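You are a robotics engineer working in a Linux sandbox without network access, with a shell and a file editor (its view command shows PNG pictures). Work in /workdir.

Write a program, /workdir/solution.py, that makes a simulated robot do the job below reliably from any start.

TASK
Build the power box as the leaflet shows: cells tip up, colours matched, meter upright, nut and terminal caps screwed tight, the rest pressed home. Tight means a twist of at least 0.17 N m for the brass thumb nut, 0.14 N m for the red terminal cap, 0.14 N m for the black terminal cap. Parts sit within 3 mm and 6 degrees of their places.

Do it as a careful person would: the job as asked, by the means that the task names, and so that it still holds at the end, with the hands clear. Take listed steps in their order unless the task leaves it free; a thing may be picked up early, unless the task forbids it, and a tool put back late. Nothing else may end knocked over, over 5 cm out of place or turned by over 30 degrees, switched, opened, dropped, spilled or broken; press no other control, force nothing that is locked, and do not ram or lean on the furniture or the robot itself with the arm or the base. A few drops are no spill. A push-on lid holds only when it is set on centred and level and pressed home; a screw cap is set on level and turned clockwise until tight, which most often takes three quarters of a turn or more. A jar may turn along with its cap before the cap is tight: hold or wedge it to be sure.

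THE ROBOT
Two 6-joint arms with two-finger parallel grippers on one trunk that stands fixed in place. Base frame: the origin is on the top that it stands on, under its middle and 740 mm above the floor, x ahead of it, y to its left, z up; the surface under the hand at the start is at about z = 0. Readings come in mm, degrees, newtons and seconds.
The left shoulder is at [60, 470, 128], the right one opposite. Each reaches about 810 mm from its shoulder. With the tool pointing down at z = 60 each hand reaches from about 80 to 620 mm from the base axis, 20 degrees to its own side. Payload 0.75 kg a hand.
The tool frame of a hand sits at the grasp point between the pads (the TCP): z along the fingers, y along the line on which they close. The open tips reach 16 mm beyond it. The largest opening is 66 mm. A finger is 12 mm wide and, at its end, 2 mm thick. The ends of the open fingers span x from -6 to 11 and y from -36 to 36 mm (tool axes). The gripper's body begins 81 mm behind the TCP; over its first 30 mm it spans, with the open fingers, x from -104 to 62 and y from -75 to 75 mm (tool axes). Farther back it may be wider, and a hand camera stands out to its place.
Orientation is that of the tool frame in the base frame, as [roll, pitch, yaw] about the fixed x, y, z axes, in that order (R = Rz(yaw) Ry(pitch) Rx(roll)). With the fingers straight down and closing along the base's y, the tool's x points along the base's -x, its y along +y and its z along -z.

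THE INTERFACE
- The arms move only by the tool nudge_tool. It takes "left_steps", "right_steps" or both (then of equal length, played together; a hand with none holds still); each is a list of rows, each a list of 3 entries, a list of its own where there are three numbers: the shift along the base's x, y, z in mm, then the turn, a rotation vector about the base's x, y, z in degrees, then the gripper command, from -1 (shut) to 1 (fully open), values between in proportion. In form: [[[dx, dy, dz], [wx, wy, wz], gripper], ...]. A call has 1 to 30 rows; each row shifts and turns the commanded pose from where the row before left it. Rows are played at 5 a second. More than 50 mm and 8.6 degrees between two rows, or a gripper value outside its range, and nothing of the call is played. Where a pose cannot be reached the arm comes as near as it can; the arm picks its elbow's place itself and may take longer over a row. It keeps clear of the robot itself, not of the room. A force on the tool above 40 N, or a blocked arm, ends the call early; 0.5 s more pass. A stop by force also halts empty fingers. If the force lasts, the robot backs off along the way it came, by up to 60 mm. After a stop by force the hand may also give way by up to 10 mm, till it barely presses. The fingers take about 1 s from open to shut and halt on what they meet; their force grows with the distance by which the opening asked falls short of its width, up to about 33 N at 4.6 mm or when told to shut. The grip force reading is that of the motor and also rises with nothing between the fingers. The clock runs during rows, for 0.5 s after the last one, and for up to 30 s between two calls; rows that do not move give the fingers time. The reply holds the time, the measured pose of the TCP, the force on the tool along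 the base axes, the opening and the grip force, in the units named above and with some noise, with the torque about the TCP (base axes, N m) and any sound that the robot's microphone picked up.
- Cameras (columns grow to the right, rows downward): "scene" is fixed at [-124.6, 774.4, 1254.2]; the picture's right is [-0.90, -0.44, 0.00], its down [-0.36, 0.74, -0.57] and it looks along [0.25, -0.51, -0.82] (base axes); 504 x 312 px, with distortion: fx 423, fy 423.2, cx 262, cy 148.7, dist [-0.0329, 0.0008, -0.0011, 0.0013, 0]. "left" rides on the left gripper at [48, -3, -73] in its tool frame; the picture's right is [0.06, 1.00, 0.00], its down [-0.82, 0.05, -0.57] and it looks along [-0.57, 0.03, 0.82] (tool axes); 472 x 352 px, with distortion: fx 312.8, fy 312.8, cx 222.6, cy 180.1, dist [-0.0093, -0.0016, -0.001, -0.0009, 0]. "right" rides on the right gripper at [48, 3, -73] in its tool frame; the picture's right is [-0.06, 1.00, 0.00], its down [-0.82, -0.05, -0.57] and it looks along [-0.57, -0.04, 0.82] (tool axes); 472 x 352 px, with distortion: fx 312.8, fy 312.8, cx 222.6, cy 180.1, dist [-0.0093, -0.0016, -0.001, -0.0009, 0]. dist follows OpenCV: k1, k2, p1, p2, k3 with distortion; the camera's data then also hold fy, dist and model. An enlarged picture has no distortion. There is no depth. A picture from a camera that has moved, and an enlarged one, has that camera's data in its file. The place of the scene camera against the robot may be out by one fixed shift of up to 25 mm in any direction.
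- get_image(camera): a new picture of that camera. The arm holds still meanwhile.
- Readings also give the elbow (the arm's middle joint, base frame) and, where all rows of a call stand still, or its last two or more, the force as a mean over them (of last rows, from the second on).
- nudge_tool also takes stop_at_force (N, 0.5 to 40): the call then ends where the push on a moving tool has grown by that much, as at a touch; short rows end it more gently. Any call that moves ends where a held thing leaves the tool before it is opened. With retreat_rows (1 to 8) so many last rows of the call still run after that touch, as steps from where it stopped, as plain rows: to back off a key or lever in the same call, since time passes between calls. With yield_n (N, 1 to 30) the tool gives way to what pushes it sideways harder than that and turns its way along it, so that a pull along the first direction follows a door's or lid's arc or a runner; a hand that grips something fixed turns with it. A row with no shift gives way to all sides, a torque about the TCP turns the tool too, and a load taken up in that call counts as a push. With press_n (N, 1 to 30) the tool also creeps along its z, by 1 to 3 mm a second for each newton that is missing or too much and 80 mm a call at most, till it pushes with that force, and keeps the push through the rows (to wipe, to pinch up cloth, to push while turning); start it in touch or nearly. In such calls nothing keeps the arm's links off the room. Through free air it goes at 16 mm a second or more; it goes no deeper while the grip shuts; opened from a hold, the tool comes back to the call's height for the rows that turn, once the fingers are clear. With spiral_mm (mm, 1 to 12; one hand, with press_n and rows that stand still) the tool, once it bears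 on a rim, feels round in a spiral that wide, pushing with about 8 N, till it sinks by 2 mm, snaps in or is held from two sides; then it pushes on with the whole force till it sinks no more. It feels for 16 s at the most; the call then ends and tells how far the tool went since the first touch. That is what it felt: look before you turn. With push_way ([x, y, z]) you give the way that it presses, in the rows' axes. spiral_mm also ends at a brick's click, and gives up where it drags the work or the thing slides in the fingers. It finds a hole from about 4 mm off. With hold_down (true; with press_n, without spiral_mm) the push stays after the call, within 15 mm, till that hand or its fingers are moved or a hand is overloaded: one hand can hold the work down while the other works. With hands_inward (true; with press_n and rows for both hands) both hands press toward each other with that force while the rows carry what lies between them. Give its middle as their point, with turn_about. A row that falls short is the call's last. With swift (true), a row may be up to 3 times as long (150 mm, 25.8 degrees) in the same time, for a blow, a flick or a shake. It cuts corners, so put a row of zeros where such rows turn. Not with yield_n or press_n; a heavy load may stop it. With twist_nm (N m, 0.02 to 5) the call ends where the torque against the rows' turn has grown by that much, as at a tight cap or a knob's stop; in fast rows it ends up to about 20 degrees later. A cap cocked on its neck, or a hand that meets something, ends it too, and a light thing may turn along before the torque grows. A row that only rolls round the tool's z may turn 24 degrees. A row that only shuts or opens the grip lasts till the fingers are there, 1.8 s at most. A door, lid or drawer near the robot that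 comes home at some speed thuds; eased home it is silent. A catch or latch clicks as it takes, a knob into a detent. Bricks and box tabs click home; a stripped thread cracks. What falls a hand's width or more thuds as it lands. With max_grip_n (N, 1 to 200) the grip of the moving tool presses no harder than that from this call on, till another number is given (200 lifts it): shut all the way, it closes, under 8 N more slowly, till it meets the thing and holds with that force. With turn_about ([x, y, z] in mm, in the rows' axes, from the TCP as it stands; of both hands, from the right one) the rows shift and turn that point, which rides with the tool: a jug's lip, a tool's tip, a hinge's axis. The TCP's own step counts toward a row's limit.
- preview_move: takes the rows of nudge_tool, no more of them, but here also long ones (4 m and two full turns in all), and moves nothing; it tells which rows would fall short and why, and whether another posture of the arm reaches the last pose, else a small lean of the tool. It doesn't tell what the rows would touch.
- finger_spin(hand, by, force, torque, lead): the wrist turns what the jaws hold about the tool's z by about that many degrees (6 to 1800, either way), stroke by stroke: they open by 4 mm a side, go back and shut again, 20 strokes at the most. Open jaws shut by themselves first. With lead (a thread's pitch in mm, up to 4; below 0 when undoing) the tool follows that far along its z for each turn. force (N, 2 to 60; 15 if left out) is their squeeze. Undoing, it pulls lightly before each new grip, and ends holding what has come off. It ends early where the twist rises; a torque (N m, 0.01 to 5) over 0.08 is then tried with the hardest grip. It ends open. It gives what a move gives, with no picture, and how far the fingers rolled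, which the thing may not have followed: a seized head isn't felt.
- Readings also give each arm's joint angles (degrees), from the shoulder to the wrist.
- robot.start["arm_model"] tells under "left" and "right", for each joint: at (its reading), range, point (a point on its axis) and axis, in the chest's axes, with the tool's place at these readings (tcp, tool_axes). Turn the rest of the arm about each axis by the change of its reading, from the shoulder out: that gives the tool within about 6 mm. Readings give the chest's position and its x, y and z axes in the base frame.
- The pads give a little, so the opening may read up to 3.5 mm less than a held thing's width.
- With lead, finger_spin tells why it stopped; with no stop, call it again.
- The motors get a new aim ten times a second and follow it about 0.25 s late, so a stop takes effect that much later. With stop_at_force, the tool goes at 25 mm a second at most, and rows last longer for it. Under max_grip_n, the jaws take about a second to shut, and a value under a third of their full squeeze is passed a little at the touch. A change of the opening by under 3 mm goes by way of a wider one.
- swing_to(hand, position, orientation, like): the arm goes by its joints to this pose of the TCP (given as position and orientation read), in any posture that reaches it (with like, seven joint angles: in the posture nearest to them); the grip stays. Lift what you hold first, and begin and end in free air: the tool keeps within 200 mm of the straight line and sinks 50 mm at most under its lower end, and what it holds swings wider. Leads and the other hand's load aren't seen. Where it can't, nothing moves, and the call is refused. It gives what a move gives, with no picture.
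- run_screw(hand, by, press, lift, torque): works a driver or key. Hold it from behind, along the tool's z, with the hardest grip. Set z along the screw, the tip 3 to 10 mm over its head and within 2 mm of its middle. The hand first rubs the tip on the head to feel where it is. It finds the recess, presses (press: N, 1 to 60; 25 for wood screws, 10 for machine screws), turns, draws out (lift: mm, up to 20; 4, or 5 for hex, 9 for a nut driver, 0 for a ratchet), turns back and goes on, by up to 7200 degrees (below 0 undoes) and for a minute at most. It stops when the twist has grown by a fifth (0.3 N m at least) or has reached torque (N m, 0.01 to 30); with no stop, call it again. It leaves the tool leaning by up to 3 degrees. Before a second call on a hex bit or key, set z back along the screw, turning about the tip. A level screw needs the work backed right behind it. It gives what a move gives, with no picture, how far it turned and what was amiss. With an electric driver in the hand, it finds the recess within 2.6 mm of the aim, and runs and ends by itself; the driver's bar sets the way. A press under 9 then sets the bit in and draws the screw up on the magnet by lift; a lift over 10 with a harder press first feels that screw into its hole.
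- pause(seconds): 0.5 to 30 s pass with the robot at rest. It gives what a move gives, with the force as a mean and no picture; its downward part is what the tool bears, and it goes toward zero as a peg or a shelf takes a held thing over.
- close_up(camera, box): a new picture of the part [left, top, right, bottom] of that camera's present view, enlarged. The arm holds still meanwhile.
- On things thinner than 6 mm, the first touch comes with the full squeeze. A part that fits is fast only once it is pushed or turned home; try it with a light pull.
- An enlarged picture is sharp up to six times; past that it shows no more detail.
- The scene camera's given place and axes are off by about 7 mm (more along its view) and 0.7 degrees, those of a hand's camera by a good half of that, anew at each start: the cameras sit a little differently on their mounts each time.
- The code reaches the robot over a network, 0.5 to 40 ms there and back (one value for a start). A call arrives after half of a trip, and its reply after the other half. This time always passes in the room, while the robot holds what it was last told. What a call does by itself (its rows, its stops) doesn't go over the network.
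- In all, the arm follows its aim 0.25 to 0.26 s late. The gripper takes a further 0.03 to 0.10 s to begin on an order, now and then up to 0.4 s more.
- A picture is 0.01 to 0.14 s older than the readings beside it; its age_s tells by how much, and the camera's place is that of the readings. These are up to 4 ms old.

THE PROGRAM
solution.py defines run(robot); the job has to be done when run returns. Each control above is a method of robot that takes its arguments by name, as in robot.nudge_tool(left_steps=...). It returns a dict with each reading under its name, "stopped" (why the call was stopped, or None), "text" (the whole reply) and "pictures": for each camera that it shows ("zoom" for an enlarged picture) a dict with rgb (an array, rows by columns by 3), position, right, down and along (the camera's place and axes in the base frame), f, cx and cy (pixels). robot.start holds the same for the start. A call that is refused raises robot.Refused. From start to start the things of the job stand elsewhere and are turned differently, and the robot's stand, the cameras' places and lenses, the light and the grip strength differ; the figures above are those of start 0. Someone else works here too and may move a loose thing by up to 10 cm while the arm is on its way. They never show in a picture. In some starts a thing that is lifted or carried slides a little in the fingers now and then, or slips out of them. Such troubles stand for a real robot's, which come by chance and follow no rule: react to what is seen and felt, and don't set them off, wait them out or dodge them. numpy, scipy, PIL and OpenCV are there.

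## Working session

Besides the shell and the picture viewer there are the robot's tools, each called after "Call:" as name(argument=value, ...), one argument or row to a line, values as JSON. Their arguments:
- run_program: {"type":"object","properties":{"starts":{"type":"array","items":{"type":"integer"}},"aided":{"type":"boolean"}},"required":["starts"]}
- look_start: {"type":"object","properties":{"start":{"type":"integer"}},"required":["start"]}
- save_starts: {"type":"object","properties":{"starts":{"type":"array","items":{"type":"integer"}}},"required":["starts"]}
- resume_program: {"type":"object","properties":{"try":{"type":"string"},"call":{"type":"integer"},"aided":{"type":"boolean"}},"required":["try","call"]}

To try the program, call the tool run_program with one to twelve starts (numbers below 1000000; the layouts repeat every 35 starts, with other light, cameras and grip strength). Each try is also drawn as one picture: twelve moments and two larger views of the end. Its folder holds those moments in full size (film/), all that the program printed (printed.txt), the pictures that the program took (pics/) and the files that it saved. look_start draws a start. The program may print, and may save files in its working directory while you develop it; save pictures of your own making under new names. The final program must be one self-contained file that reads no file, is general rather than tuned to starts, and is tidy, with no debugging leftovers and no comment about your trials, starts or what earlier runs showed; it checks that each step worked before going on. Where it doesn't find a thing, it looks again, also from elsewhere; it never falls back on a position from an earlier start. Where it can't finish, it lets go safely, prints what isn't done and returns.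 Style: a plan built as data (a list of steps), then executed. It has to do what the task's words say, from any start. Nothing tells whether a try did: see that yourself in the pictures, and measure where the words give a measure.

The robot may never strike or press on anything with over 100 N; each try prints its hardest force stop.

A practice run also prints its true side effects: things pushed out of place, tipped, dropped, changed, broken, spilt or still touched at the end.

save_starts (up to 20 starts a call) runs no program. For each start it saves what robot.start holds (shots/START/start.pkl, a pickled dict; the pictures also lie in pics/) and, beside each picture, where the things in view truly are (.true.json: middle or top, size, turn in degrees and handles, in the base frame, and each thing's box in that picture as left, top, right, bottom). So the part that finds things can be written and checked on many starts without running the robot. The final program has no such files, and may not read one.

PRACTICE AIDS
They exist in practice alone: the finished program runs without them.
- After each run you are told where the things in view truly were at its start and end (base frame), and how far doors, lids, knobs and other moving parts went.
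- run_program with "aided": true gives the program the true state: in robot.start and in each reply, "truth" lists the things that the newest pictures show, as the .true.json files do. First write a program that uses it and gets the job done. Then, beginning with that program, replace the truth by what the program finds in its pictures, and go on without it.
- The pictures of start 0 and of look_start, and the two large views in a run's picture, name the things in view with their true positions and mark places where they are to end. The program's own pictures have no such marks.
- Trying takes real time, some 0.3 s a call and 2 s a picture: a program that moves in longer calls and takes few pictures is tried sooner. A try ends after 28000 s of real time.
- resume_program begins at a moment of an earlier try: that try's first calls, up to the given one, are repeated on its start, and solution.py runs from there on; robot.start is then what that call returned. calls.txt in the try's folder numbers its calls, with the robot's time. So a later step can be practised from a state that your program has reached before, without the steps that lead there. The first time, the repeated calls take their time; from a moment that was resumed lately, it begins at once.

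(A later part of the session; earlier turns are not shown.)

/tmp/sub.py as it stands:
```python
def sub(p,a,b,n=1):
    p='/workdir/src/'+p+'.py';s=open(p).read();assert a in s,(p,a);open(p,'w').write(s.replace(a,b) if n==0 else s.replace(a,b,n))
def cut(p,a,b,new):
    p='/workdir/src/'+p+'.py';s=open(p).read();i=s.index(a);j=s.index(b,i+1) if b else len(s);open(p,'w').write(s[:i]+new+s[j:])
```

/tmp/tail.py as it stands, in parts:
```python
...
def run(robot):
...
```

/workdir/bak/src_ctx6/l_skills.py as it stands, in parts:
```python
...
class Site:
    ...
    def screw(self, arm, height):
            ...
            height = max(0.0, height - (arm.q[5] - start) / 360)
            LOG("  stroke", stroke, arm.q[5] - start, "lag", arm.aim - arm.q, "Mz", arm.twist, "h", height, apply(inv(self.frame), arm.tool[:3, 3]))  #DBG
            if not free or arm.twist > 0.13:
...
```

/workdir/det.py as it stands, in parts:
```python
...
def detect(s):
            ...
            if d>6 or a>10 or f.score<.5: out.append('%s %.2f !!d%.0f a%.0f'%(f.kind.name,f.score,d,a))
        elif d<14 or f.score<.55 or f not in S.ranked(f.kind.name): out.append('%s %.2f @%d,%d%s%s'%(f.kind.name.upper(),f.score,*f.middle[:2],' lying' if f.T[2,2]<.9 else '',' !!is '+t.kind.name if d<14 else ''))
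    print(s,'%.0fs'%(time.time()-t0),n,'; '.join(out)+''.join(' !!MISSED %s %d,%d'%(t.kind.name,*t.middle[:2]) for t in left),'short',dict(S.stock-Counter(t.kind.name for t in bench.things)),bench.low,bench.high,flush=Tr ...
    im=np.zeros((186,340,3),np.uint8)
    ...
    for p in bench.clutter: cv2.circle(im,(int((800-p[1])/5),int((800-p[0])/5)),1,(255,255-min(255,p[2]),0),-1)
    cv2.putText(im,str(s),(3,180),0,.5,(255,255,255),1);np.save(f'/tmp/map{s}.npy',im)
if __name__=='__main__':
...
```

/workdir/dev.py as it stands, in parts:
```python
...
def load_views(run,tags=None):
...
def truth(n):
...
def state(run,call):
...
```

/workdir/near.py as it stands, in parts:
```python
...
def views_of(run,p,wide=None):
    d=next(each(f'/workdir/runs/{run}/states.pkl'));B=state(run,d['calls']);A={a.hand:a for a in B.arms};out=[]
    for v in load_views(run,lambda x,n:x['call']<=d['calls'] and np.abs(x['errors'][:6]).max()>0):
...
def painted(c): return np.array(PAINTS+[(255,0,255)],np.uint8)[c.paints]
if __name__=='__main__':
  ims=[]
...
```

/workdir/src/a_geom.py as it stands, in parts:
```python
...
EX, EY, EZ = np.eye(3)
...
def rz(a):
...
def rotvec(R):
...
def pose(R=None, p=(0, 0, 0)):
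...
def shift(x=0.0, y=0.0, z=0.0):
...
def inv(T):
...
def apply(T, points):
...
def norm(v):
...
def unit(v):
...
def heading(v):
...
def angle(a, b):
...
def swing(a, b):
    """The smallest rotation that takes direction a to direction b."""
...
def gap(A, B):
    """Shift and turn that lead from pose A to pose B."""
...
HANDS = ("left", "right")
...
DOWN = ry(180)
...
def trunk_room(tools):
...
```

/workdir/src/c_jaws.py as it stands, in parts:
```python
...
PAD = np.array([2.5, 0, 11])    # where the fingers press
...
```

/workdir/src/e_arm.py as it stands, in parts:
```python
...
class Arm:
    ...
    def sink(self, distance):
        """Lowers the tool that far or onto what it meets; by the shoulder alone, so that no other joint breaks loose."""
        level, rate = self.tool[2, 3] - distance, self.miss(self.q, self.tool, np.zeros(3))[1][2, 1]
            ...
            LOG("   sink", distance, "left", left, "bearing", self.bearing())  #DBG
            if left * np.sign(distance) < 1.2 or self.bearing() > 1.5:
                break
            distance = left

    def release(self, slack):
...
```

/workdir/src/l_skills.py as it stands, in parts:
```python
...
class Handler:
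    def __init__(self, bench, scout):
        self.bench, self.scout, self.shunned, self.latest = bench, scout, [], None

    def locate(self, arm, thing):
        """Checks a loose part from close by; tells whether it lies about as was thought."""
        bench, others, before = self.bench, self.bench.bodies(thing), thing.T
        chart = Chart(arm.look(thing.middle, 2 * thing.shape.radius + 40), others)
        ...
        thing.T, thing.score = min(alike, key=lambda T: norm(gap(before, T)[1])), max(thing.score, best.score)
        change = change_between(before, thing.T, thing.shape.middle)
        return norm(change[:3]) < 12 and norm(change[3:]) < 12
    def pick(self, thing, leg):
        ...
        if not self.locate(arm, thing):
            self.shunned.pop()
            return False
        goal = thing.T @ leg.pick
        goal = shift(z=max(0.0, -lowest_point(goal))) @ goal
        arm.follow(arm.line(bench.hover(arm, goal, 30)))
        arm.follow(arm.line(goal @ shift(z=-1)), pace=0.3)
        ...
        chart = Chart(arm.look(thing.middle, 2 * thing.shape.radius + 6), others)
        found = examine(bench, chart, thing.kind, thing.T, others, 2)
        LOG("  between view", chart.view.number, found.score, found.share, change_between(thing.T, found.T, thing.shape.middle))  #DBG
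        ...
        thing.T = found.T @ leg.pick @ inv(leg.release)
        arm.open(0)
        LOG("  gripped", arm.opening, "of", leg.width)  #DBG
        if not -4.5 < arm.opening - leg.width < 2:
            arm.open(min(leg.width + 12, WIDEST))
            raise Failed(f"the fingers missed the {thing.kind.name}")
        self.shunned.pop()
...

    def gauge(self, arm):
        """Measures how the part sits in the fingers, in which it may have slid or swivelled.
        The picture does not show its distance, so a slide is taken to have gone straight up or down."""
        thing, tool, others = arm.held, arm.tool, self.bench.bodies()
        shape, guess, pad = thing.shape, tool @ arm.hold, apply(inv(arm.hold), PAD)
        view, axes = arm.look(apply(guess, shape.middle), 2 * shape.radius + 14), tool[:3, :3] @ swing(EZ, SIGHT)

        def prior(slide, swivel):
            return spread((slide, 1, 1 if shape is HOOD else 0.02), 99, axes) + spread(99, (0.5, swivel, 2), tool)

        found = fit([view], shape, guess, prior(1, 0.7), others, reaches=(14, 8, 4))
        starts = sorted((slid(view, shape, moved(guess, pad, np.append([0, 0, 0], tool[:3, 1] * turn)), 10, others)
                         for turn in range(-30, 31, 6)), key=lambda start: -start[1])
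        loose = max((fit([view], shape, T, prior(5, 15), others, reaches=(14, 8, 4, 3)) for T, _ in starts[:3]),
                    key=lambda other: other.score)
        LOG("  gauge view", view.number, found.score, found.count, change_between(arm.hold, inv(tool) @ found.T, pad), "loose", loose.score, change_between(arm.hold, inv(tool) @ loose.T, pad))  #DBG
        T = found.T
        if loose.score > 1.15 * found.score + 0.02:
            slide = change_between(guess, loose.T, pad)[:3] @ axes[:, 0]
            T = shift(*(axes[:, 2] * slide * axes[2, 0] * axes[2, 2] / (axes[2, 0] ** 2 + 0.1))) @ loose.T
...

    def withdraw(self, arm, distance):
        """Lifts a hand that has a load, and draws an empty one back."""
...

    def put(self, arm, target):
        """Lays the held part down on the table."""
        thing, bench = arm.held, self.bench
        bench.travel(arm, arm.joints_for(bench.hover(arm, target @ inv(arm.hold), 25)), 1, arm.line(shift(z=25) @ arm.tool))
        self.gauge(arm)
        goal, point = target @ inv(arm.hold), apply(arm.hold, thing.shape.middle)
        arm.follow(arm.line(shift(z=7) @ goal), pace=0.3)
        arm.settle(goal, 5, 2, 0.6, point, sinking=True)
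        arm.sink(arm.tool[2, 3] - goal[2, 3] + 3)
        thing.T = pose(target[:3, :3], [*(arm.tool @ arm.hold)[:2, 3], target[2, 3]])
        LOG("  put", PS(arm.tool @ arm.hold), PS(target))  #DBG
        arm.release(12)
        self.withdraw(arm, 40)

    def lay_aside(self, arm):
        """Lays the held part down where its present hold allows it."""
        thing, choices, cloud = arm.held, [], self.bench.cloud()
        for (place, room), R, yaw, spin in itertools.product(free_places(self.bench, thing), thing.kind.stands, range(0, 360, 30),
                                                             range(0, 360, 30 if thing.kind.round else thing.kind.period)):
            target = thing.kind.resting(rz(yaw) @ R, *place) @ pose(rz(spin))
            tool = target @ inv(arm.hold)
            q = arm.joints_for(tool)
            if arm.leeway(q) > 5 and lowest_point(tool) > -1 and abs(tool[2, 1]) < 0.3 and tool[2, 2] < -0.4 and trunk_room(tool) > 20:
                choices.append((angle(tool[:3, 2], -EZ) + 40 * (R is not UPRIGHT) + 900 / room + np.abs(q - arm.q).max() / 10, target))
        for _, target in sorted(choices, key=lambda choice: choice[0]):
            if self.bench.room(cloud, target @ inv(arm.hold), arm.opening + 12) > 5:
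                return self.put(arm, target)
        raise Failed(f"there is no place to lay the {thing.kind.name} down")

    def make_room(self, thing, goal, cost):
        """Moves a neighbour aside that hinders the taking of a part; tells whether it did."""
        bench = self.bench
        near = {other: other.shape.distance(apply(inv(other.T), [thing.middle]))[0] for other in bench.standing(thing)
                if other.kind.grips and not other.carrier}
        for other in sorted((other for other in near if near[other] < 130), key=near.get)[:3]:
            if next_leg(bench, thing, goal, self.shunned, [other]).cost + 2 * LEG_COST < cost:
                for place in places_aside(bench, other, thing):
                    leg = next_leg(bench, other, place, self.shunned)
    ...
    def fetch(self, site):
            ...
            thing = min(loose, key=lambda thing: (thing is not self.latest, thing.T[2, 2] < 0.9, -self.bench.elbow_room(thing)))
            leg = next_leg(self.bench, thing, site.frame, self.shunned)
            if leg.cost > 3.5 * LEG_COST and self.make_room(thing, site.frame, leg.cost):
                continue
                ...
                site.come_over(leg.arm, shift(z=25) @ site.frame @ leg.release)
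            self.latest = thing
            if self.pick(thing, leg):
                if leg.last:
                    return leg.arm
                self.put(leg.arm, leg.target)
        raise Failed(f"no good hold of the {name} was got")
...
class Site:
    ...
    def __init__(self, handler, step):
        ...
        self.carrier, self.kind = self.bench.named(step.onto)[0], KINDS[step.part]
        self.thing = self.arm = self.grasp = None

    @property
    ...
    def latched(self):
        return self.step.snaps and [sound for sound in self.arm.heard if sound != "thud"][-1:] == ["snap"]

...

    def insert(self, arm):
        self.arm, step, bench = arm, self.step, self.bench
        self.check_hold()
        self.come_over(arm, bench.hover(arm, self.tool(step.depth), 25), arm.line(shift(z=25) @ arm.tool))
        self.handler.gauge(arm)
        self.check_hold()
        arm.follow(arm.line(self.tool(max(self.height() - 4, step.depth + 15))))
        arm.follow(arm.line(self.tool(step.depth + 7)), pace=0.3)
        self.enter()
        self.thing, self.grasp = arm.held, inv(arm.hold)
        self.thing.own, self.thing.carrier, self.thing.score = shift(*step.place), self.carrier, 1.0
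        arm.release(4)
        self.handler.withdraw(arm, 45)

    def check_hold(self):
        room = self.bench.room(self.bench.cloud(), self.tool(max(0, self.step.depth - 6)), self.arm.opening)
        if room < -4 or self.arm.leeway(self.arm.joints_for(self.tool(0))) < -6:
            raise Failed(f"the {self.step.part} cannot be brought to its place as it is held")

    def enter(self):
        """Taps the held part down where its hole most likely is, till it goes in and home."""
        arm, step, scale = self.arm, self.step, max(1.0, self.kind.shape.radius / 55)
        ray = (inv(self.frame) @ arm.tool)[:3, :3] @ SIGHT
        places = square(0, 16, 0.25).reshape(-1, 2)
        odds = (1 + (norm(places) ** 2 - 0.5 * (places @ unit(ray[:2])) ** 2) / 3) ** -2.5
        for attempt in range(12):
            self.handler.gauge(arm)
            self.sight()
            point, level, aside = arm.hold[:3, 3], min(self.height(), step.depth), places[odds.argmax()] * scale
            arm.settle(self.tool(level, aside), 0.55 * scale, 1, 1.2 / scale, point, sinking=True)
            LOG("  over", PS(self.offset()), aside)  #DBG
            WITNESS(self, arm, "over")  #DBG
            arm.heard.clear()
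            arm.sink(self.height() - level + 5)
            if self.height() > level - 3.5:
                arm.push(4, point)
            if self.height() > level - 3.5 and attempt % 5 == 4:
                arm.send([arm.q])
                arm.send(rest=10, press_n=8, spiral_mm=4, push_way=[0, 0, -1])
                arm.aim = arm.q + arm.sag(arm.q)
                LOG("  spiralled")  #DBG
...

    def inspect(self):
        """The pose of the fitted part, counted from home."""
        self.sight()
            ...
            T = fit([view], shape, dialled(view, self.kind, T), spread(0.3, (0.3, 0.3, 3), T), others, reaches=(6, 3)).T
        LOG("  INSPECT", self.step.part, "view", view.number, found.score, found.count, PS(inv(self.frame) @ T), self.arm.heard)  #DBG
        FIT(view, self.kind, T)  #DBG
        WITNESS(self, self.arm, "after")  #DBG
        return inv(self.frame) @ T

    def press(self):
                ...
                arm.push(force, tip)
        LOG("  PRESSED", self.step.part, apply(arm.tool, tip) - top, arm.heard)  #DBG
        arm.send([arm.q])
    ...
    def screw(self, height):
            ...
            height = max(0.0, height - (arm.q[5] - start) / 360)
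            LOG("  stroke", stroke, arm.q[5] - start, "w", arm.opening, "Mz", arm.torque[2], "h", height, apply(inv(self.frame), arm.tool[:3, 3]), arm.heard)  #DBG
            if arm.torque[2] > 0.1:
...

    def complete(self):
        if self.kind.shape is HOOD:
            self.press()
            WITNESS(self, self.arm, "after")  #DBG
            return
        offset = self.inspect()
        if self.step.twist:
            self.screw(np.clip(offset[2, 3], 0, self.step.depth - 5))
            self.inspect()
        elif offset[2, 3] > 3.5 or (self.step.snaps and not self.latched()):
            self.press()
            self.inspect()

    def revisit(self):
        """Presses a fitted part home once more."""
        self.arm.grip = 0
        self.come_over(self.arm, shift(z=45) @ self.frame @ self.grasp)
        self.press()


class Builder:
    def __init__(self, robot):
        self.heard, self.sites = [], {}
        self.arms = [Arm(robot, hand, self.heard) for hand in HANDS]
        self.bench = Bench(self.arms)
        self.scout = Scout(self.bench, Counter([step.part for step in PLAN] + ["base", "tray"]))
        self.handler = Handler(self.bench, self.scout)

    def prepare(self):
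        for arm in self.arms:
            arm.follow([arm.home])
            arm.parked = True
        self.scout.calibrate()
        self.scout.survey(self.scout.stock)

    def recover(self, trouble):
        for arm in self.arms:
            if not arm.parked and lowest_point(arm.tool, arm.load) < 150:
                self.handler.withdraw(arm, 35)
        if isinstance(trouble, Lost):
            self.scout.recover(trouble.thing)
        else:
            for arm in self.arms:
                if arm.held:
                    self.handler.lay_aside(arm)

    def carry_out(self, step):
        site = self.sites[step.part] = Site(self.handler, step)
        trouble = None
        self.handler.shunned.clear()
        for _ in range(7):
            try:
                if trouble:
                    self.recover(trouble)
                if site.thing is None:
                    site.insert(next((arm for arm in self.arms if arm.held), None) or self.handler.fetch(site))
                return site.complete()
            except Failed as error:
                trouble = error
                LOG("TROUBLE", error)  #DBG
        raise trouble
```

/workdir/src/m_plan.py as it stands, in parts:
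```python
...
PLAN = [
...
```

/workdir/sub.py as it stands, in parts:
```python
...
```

```bash
cd /workdir && sed -i "s#p='/workdir/src/'+p+'.py'#p='/workdir/src/'+p.replace('src/','').replace('.py','')+'.py'#" sub.py && ./py /tmp/e.py && cat > /tmp/e.py <<'E'
exec(open('/workdir/sub.py').read())
f='l_skills'
sub(f,"self.bench, self.scout, self.shunned, self.latest = bench, scout, [], None","self.bench, self.scout, self.shunned, self.latest, self.portraits = bench, scout, [], None, []")
cut(f,'        bench, others, before = self.bench','        change = change_between(before','''        others, before = self.bench.bodies(thing), thing.T
        self.scout.confirm(thing, [Chart(arm.look(thing.middle, 2 * thing.shape.radius + 40), others)], [], others, 12)
''')
sub(f,"found = examine(bench, chart, thing.kind, thing.T, others, 2)","found = examine(bench, [chart], thing.kind, thing.T, others, 2)")
sub(f,'''        self.shunned.pop()
        arm.held, arm.hold, arm.bite = thing, inv(arm.tool) @ thing.T, arm.opening
''','''        self.shunned.pop()
        slip = change_between(np.eye(4), inv(thing.T @ leg.release) @ arm.tool_at(chart.view.q), PAD)
        arm.held, arm.hold, arm.bite = thing, inv(leg.release @ moved(np.eye(4), PAD, slip * [1, 0, 1, 0, 1, 0])), arm.opening
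        self.portraits = [Portrait(chart.view, thing.shape, thing.T, others)]
''')
cut(f,'    def gauge(','    def withdraw(','''    def gauge(self, arm):
        """Measures how the part sits in the fingers, in which it may have slid or swivelled; tells whether that worked."""
        thing, tool, others = arm.held, arm.tool, self.bench.bodies()
        shape, guess = thing.shape, tool @ arm.hold
        view, grip = arm.look(apply(guess, shape.middle), 2 * shape.radius + 14), tool @ pose(swing(EZ, SIGHT), PAD)
        T, likeness = trace(self.portraits, view, guess, grip)
        LOG("  gauge view", view.number, likeness, change_between(inv(grip) @ guess, inv(grip) @ T, apply(inv(arm.hold), PAD)))  #DBG
        if shape.radius > 45:
            found = fit([view], shape, T, spread(1, 0.7), others, reaches=(10, 6, 3))
            T, likeness = found.T, max(likeness, found.score)
        if thing.kind.dial:
            T = fit([view], shape, dialled(view, thing.kind, T), spread(0.1, (0.1, 0.1, 3), T), others, reaches=(6, 3)).T
        FIT(view, thing.kind, T)  #DBG
        if likeness < 0.24:
            return False
        arm.hold, self.portraits[1:] = inv(arm.tool) @ T, [Portrait(view, shape, T, others)]
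        return True

''')
cut(f,'    def put(','    def make_room(','''    def put(self, arm, target):
        """Lays the held part down on the table; by feel, if it is not held as the target needs it."""
        thing, bench = arm.held, self.bench
        bench.travel(arm, arm.joints_for(bench.hover(arm, target @ inv(arm.hold), 25)), 1, arm.line(shift(z=25) @ arm.tool))
        if self.gauge(arm) and norm(gap(arm.tool @ arm.hold, target)[1]) < 15:
            goal = target @ inv(arm.hold)
            arm.follow(arm.line(shift(z=7) @ goal), pace=0.3)
            arm.settle(goal, 5, 2, 0.6, apply(arm.hold, thing.shape.middle), sinking=True)
            arm.sink(arm.tool[2, 3] - goal[2, 3] + 3)
        else:
            thing.plain = False
            while lowest_point(arm.tool) > 6 and arm.sink(6):
                pass
        thing.T = pose(target[:3, :3], [*(arm.tool @ arm.hold)[:2, 3], target[2, 3]])
        LOG("  put", PS(arm.tool @ arm.hold), PS(target))  #DBG
        arm.release(12)
        self.withdraw(arm, 40)

    def lay_aside(self, arm):
        """Lays the held part down where its present hold allows it: flat if that can be done."""
        thing, choices, cloud = arm.held, [], self.bench.cloud()
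        spins = [pose(rz(spin)) for spin in range(0, 360, 30 if thing.kind.round else thing.kind.period)]
        for (place, room), yaw in itertools.product(free_places(self.bench, thing), range(0, 360, 30)):
            down = pose(rz(yaw) @ DOWN, [*place, 0])
            targets = [(200, shift(z=-lowest_point(down, arm.load)) @ down @ arm.hold)]
            targets += [(40 * (R is not UPRIGHT), thing.kind.resting(rz(yaw) @ R, *place) @ spin) for R in thing.kind.stands for spin in spins]
            for toll, target in targets:
                tool = target @ inv(arm.hold)
                q = arm.joints_for(tool)
                if arm.leeway(q) > 5 and lowest_point(tool) > -1 and abs(tool[2, 1]) < 0.3 and tool[2, 2] < -0.4 and trunk_room(tool) > 20:
                    choices.append((toll + angle(tool[:3, 2], -EZ) + 900 / room + np.abs(q - arm.q).max() / 10, target))
        for _, target in sorted(choices, key=lambda choice: choice[0]):
            if self.bench.room(cloud, target @ inv(arm.hold), arm.opening + 12) > 5:
                return self.put(arm, target)
        raise Failed(f"there is no place to lay the {thing.kind.name} down")

''')
sub(f,'''            leg = next_leg(self.bench, thing, site.frame, self.shunned)
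            if leg.cost > 3.5''','''            self.latest = thing
            if not thing.plain and thing.kind in SMALL:
                self.scout.study(thing)
            leg = next_leg(self.bench, thing, site.frame, self.shunned)
            if leg.cost > 3.5''')
sub(f,'''            self.latest = thing
            if self.pick(thing, leg):''','''            if self.pick(thing, leg):''')
sub(f,"        self.thing = self.arm = self.grasp = None\n","        self.thing, self.arm, self.grasp, self.sounds_before = None, None, None, 0\n")
sub(f,'''return self.step.snaps and [sound for sound in self.arm.heard if sound != "thud"][-1:] == ["snap"]''','''return self.step.snaps and "snap" in self.arm.heard[self.sounds_before:]''')
cut(f,'    def insert(','    def inspect(','''    def insert(self, arm):
        """Taps the held part down where its hole most likely is, till it goes in and home."""
        self.arm, step, scale, taps = arm, self.step, max(1.0, self.kind.shape.radius / 55), []
        self.approach()
        for _ in range(12):
            self.measure()
            if norm(rotvec(self.offset())) > 9 or norm(self.offset()[:2, 3]) > 12:
                self.approach()
                self.measure()
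            point, (aside, rim) = arm.hold[:3, 3], self.next_tap(taps, scale)
            level = min(self.height(), step.depth)
            arm.settle(self.tool(level, aside), 0.55 * scale, 1, 1.2 / scale, point, sinking=True)
            LOG("  over", PS(self.offset()), aside, rim)  #DBG
            WITNESS(self, arm, "over")  #DBG
            self.sounds_before = len(arm.heard)
            arm.sink(self.height() - level + 5)
            if self.height() > level - 3.5:
                arm.push(4, point)
            LOG("  SUNK", step.part, len(taps), step.depth - self.height(), PS(self.offset()))  #DBG
            taps.append((*self.offset()[:3, 3], self.height() < rim))
            if self.height() < rim and self.seat(point, rim):
                break
            arm.sink(min(self.height() - step.depth - 5, -5))
        else:
            raise Failed(f"the {step.part} did not go in")
        self.thing, self.grasp = arm.held, inv(arm.hold)
        self.thing.own, self.thing.carrier, self.thing.score = shift(*step.place), self.carrier, 1.0
        arm.release(4)
        self.handler.withdraw(arm, 45)

    def approach(self):
        arm, depth = self.arm, self.step.depth
        self.check_hold()
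        self.come_over(arm, self.bench.hover(arm, self.tool(depth), 25), arm.line(shift(z=25) @ arm.tool))
        self.handler.gauge(arm)
        self.check_hold()
        arm.follow(arm.line(self.tool(max(self.height() - 4, depth + 15))))
        arm.follow(arm.line(self.tool(depth + 7)), pace=0.3)

    def measure(self):
        if not self.handler.gauge(self.arm):
            raise Failed(f"the {self.step.part} has turned in the fingers")
        self.sight()

    def check_hold(self):
        room = self.bench.room(self.bench.cloud(), self.tool(max(0, self.step.depth - 6)), self.arm.opening)
        if room < -4 or self.arm.leeway(self.arm.joints_for(self.tool(0))) < -6 or self.tool(0)[2, 2] > -0.3:
            raise Failed(f"the {self.step.part} cannot be brought to its place as it is held")

    def next_tap(self, taps, scale):
        """From where the taps ended and whether they were pushed on: the likeliest place of the hole, and the height
        under which the part is in it. A part that lands too high is farther from the camera than was thought."""
        ray = (inv(self.frame) @ self.arm.tool)[:3, :3] @ SIGHT
        excess = np.clip(max([height for _, _, height, _ in taps], default=0) - self.step.depth - 0.5, 0, 3.5)
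        rim = self.step.depth + 0.7 * excess - (1.2 if self.step.snaps else 3)
        places = square(0, 18, 0.25).reshape(-1, 2)
        odds = (1 + (norm(places) ** 2 - 0.5 * (places @ unit(ray[:2])) ** 2) / 3) ** -2.5
        places = places * scale - 0.5 * excess * ray[:2]
        for x, y, height, pushed in taps:
            odds *= 1 - (0.5 if pushed else 0.88 * (height > rim)) * np.exp(-(norm(places - [x, y]) / (1.05 * scale)) ** 4)
        return places[odds.argmax()], rim

    def seat(self, point, rim):
        """Pushes the part on, harder where it halts too early; tells whether it got as far as it should."""
        arm, step, force = self.arm, self.step, 4.0
        while force < (16 if step.snaps and self.height() < rim - 3 else 8) and not (self.latched() and self.height() < 4):
            before = self.height()
            arm.push(force, point, self.tool(max(0, before - 5), self.offset()[:2, 3]) if before > 3 and not step.twist else None)
            LOG("  pushed", force, PS(self.offset()), arm.bearing())  #DBG
            if arm.stopped or self.height() < -4:
                break
            if self.height() > before - 1:
                force += 3.5 if step.snaps or (self.height() > 6 and not step.twist) else np.inf
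        arm.send([arm.q])
        self.measure()
        LOG("  entered", PS(self.offset()), arm.heard[self.sounds_before:])  #DBG
        WITNESS(self, arm, "in")  #DBG
        if self.latched():
            return self.height() < step.depth - 3
        return self.height() < (rim if step.twist else 5) and norm(self.offset()[:2, 3]) < 4 and angle(self.offset()[:3, 2], EZ) < 12

''')
sub(f,'''        """The pose of the fitted part, counted from home."""''','''        """The pose of the fitted part, counted from home; None if it does not show there."""''')
sub(f,"PS(inv(self.frame) @ T), self.arm.heard)  #DBG","PS(inv(self.frame) @ T))  #DBG")
sub(f,"        return inv(self.frame) @ T\n","        return inv(self.frame) @ T if found.score > 0.27 else None\n")
sub(f,"        arm.heard.clear()\n","        self.sounds_before = len(arm.heard)\n")
sub(f,"- top, arm.heard)","- top, arm.heard[self.sounds_before:])")
sub(f,"arm.tool[:3, 3]), arm.heard)","arm.tool[:3, 3]))")
sub(f,'''            arm.open(0)
            arm.push(1.5''','''            arm.open(0)
            if abs(arm.opening - width + 9) > 3.5:
                arm.open(width)
                raise Failed(f"the fingers missed the {self.step.part}")
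            arm.push(1.5''')
cut(f,'    def complete(','    def revisit(','''    def complete(self):
        """Screws or presses the fitted part home as need be, and makes sure that it is."""
        step = self.step
        if self.kind.shape is HOOD:
            return self.press()
        self.check(step.depth)
        if step.twist:
            self.screw(np.clip(self.lift, 0, step.depth - 5))
            self.check(3.5)
        elif not self.latched() and (step.snaps or self.lift > 3):
            self.press()
            self.check(step.depth if self.latched() else -np.inf if step.snaps else 3)

    def check(self, most):
        """Where a glance does not show the part in its place, at most so high, it is studied. One that is amiss counts as loose again."""
        thing, offset = self.thing, self.inspect()
        if offset is None or offset[2, 3] > most or not self.aligned(offset):
            thing.own, thing.carrier, thing.plain = thing.T, None, False
            self.handler.latest, self.thing = thing, None
            self.handler.scout.study(thing, self.carrier)
            offset = inv(self.frame) @ thing.T
            LOG("  CHECKED", PS(offset))  #DBG
            if offset[2, 3] > max(most, 2.5) or norm(offset[:2, 3]) > 3.5 or not self.aligned(offset):
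                raise Failed(f"the {self.step.part} does not sit in its place")
            self.thing, thing.own, thing.carrier = thing, shift(*self.step.place), self.carrier
            self.go_back()
        self.lift = offset[2, 3]

    def aligned(self, offset):
        return angle(offset[:3, 2], EZ) < 14 and (self.kind.shape is not METER or abs(heading(offset[:, 0])) < 5)

    def go_back(self):
        self.arm.grip = 0
        self.come_over(self.arm, self.bench.hover(self.arm, self.frame @ self.grasp, 45))

''')
cut(f,'    def revisit(','class Builder','\n')
cut(f,'class Builder',None,'''class Builder:
    def __init__(self, robot):
        self.heard, self.sites, self.unheard = [], [], 0
        self.arms = [Arm(robot, hand, self.heard) for hand in HANDS]
        self.bench = Bench(self.arms)
        self.scout = Scout(self.bench, Counter([step.part for step in PLAN] + ["base", "tray"]))
        self.handler = Handler(self.bench, self.scout)

    def prepare(self):
        for arm in self.arms:
            arm.follow([arm.home])
            arm.parked = True
        self.scout.calibrate()
        self.scout.take_stock()

    def persist(self, action):
        """Does something, and tries again after putting right what went wrong."""
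        trouble = None
        for _ in range(9):
            try:
                if trouble:
                    self.recover(trouble)
                return action()
            except Failed as error:
                trouble = error
                LOG("TROUBLE", error)  #DBG
        raise trouble

    def recover(self, trouble):
        for arm in self.arms:
            if not arm.parked and lowest_point(arm.tool, arm.load) < 150:
                if not arm.held and arm.grip < arm.opening - 3:
                    arm.release(8)
                self.handler.withdraw(arm, 35)
        if self.handler.latest:
            self.handler.latest.plain = False
        if isinstance(trouble, Lost):
            self.scout.recover(trouble.thing)
        else:
            for arm in self.arms:
                if arm.held:
                    self.handler.lay_aside(arm)

    def carry_out(self, step):
        def attempt():
            if site.thing is None:
                site.insert(next((arm for arm in self.arms if arm.held), None) or self.handler.fetch(site))
            else:
                site.go_back()
            site.complete()

        site = Site(self.handler, step)
        self.handler.shunned.clear()
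        self.persist(attempt)
        self.sites.append(site)
        self.persist(self.refasten)

    def open_catches(self):
        """How many of the parts that snap home are loose, to judge by the sounds."""
        return sum(site.step.snaps for site in self.sites) - self.heard.count("snap") + self.heard.count("pop") - self.unheard

    def refasten(self):
        """Presses fitted parts home again till each catch that let go has been heard to take."""
        sites = [site for site in self.sites[::-1] if site.step.snaps]
        for hood in (site for site in sites if site.kind.shape is HOOD):
            sites = [hood, *sites[:sites.index(hood) + 1]]
        for site in sites:
            if self.open_catches() > 0:
                site.go_back()
                site.press()
        self.unheard += self.open_catches()


''')
sub(f,"        self.thing, self.arm, self.grasp, self.sounds_before = None, None, None, 0\n","        self.thing, self.arm, self.fitter, self.grasp, self.sounds_before, self.lift = None, None, None, None, 0, 0.0\n")
sub(f,"self.thing, self.grasp = arm.held, inv(arm.hold)","self.thing, self.fitter, self.grasp = arm.held, arm, inv(arm.hold)")
sub(f,'''        self.arm.grip = 0
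        self.come_over(self.arm, self.bench.hover(self.arm, self.frame @ self.grasp, 45))''','''        self.fitter.grip = 40
        self.come_over(self.fitter, self.bench.hover(self.fitter, self.frame @ self.grasp, 45))''')
f='k_scout'
sub(f,"    def study(self, thing):","    def study(self, thing, carrier=None):")
sub(f,'''                charts.append(Chart(arm.look(thing.middle, 2 * thing.shape.radius + 60), others))
''','''                view = arm.look(thing.middle, 2 * thing.shape.radius + (110 if carrier else 60))
                if carrier:
                    found = fit([view], carrier.shape, carrier.T, spread(2, 0.5), bench.bodies(carrier), start=slid(view, carrier.shape, carrier.T, 6)[0])
                    view.camera = carrier.T @ inv(found.T) @ view.camera
                charts.append(Chart(view, others))
        if not charts:
            raise Failed(f"the {thing.kind.name} cannot be looked at")
''')
f='e_arm'
sub(f,'''        """Lowers the tool that far or onto what it meets; by the shoulder alone, so that no other joint breaks loose."""''','''        """Lowers the tool by the shoulder alone, so that no other joint breaks loose; tells whether it met nothing."""''')
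sub(f,'''            if left * np.sign(distance) < 1.2 or self.bearing() > 1.5:
                break
            distance = left
''','''            if left * np.sign(distance) < 1.2 or self.bearing() > 3.5:
                return left < 1.2
            distance = left
        return False
''')
E
./py /tmp/e.py && cat > det2.py <<'E'
# offline survey on a run's pictures
from near import *
def detect(run):
    s=int(run.split('start')[1]);d=next(each(f'/workdir/runs/{run}/states.pkl'));B=state(run,d['calls']);A={a.hand:a for a in B.arms};V=[];cal=[]
    for v in load_views(run,lambda x,n:x['call']<=d['calls']):
        v.arm.gains=A[v.hand].gains
        if not np.abs(v.errors[:6]).max():
            if v.f<320: v.arm.errors=A[v.hand].errors;cal.append(v.arm.adopt(v))
        elif v.f<320: V.append((v,[]))
        else: V[-1][1].append(v)
    base=B.named('base')[0].T;T=[t for t in map(thing_from_truth,truth(s)) if t];dd=base[:3,3]-T[0].T[:3,3]
    for t in T: t.T=shift(*dd)@t.T
    t0=time.time();bench=Bench([]);bench.things=[Thing(KINDS['base'],base)];S=Scout(bench,Counter(p.part for p in PLAN)+Counter(['base','tray']));n=[0];S.views=cal
    for v,Z in V[:12]:
        def look(p,span):
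            n[0]+=1;z=min(Z,key=lambda z:norm(z.project(p)-z.size/2),default=None)
            return z if z and norm(z.project(p)-z.size/2)<110 else v
        v.arm.look=look;S.scan(v)
    S.tour=lambda *a:[];S.take_stock()
    out=[];left=list(T)
    for f in bench.things:
        t=min(T,key=lambda t:norm(t.middle-f.middle));d=norm(t.middle-f.middle)
        if d<14 and t.kind is f.kind:
            if t in left: left.remove(t)
            a=angle(t.T[:3,2],f.T[:3,2]) if f.kind.period==15 else min(norm(rotvec(inv(t.T)@f.T@pose(rz(k)))) for k in range(0,360,f.kind.period))
            if d>6 or a>10 or f.score<.5: out.append('%s %.2f !!d%.0f a%.0f%s'%(f.kind.name,f.score,d,a,' PLAIN'*int(f.plain)))
        elif d<14 or f.score<.55 or f not in S.ranked(f.kind.name): out.append('%s %.2f @%d,%d%s%s'%(f.kind.name.upper(),f.score,*f.middle[:2],' lying' if f.T[2,2]<.9 else '',' !!is '+t.kind.name if d<14 else ''))
    print(s,'%.0fs'%(time.time()-t0),n,sum(len(z) for _,z in V[:12]),'; '.join(out)+''.join(' !!MISSED %s %d,%d'%(t.kind.name,*t.middle[:2]) for t in left),'short',dict(S.stock-Counter(t.kind.name for t in bench.things)),'study',sum(not t.plain for t in bench.things),flush=True)
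    im=np.zeros((186,340,3),np.uint8)
    for p in sorted(bench.cloud().tolist(),key=lambda p:p[2]): cv2.circle(im,(int((800-p[1])/5),int((800-p[0])/5)),1,(0,90,160),-1)
    for p in bench.clutter: cv2.circle(im,(int((800-p[1])/5),int((800-p[0])/5)),1,(255,255-min(255,p[2]*2),0),-1)
    cv2.putText(im,str(s),(3,180),0,.5,(255,255,255),1);np.save(f'/tmp/map{s}.npy',im)
if __name__=='__main__':
    for s in sys.argv[1:]: detect(s.replace('_','_start'))
E
rm -f /tmp/map*.npy; (./py det2.py 025_1 025_10 025_13 025_14 025_18 025_2 & ./py det2.py 025_20 025_26 025_32 025_4 025_5 025_8; wait) 2>&1 | tail -30; echo "exec(open('/workdir/dev.py').read());sheet([np.load(f) for f in sorted(glob.glob('/tmp/map*.npy'))],4,w=1600)" > maps.py; ./py maps.py
```

```text
20 28s [48] 51 hood 0.47 !!d5 a4 PLAIN; cell 0.77 !!d4 a90 PLAIN; cell 0.75 !!d4 a90; cell 0.74 !!d3 a91; charger 0.56 !!d11 a23; relay 0.67 !!d4 a121 short {} study 9
1 37s [62] 67 red fuse 0.75 !!d1 a152 PLAIN; METER 0.50 @275,480 !!MISSED meter 108,-266 short {} study 6
10 20s [57] 52 cell 0.70 !!d6 a1 PLAIN; yellow fuse 0.63 !!d6 a1 PLAIN; cell 0.67 !!d6 a0 PLAIN short {} study 5
26 29s [47] 63 cell 0.79 !!d7 a93; relay 0.71 !!d4 a91 !!MISSED cell 129,368 short {'cell': 1} study 4
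32 28s [47] 60 cell 0.68 !!d6 a1; relay 0.67 !!d7 a3 PLAIN; cell 0.66 !!d6 a1 PLAIN short {'outlet': 1} study 6
13 30s [50] 62 red fuse 0.69 !!d2 a178; BLACK CAP 0.53 @295,-277; charger 0.54 !!d7 a1 !!MISSED plate 254,-165 short {'plate': 1} study 9
14 20s [40] 49 charger 0.55 !!d6 a0; cell 0.77 !!d7 a0 PLAIN; blue fuse 0.80 !!d9 a1 PLAIN; relay 0.63 !!d9 a1 PLAIN short {} study 4
4 28s [70] 60 cell 0.76 !!d2 a90 short {} study 7
5 23s [57] 54 cell 0.76 !!d1 a92 short {'red cap': 1} study 5
18 31s [59] 69 nut 0.62 !!d5 a90; charger 0.59 !!d5 a176; cell 0.72 !!d4 a90; relay 0.66 !!d2 a13 PLAIN; BLACK CAP 0.49 @214,21 short {} study 10
8 20s [41] 41 cell 0.72 !!d2 a90; charger 0.67 !!d6 a60 PLAIN; yellow fuse 0.47 !!d7 a1 short {} study 9
2 24s [56] 50 red fuse 0.71 !!d1 a172; BLACK CAP 0.51 @197,-234 short {} study 9
```

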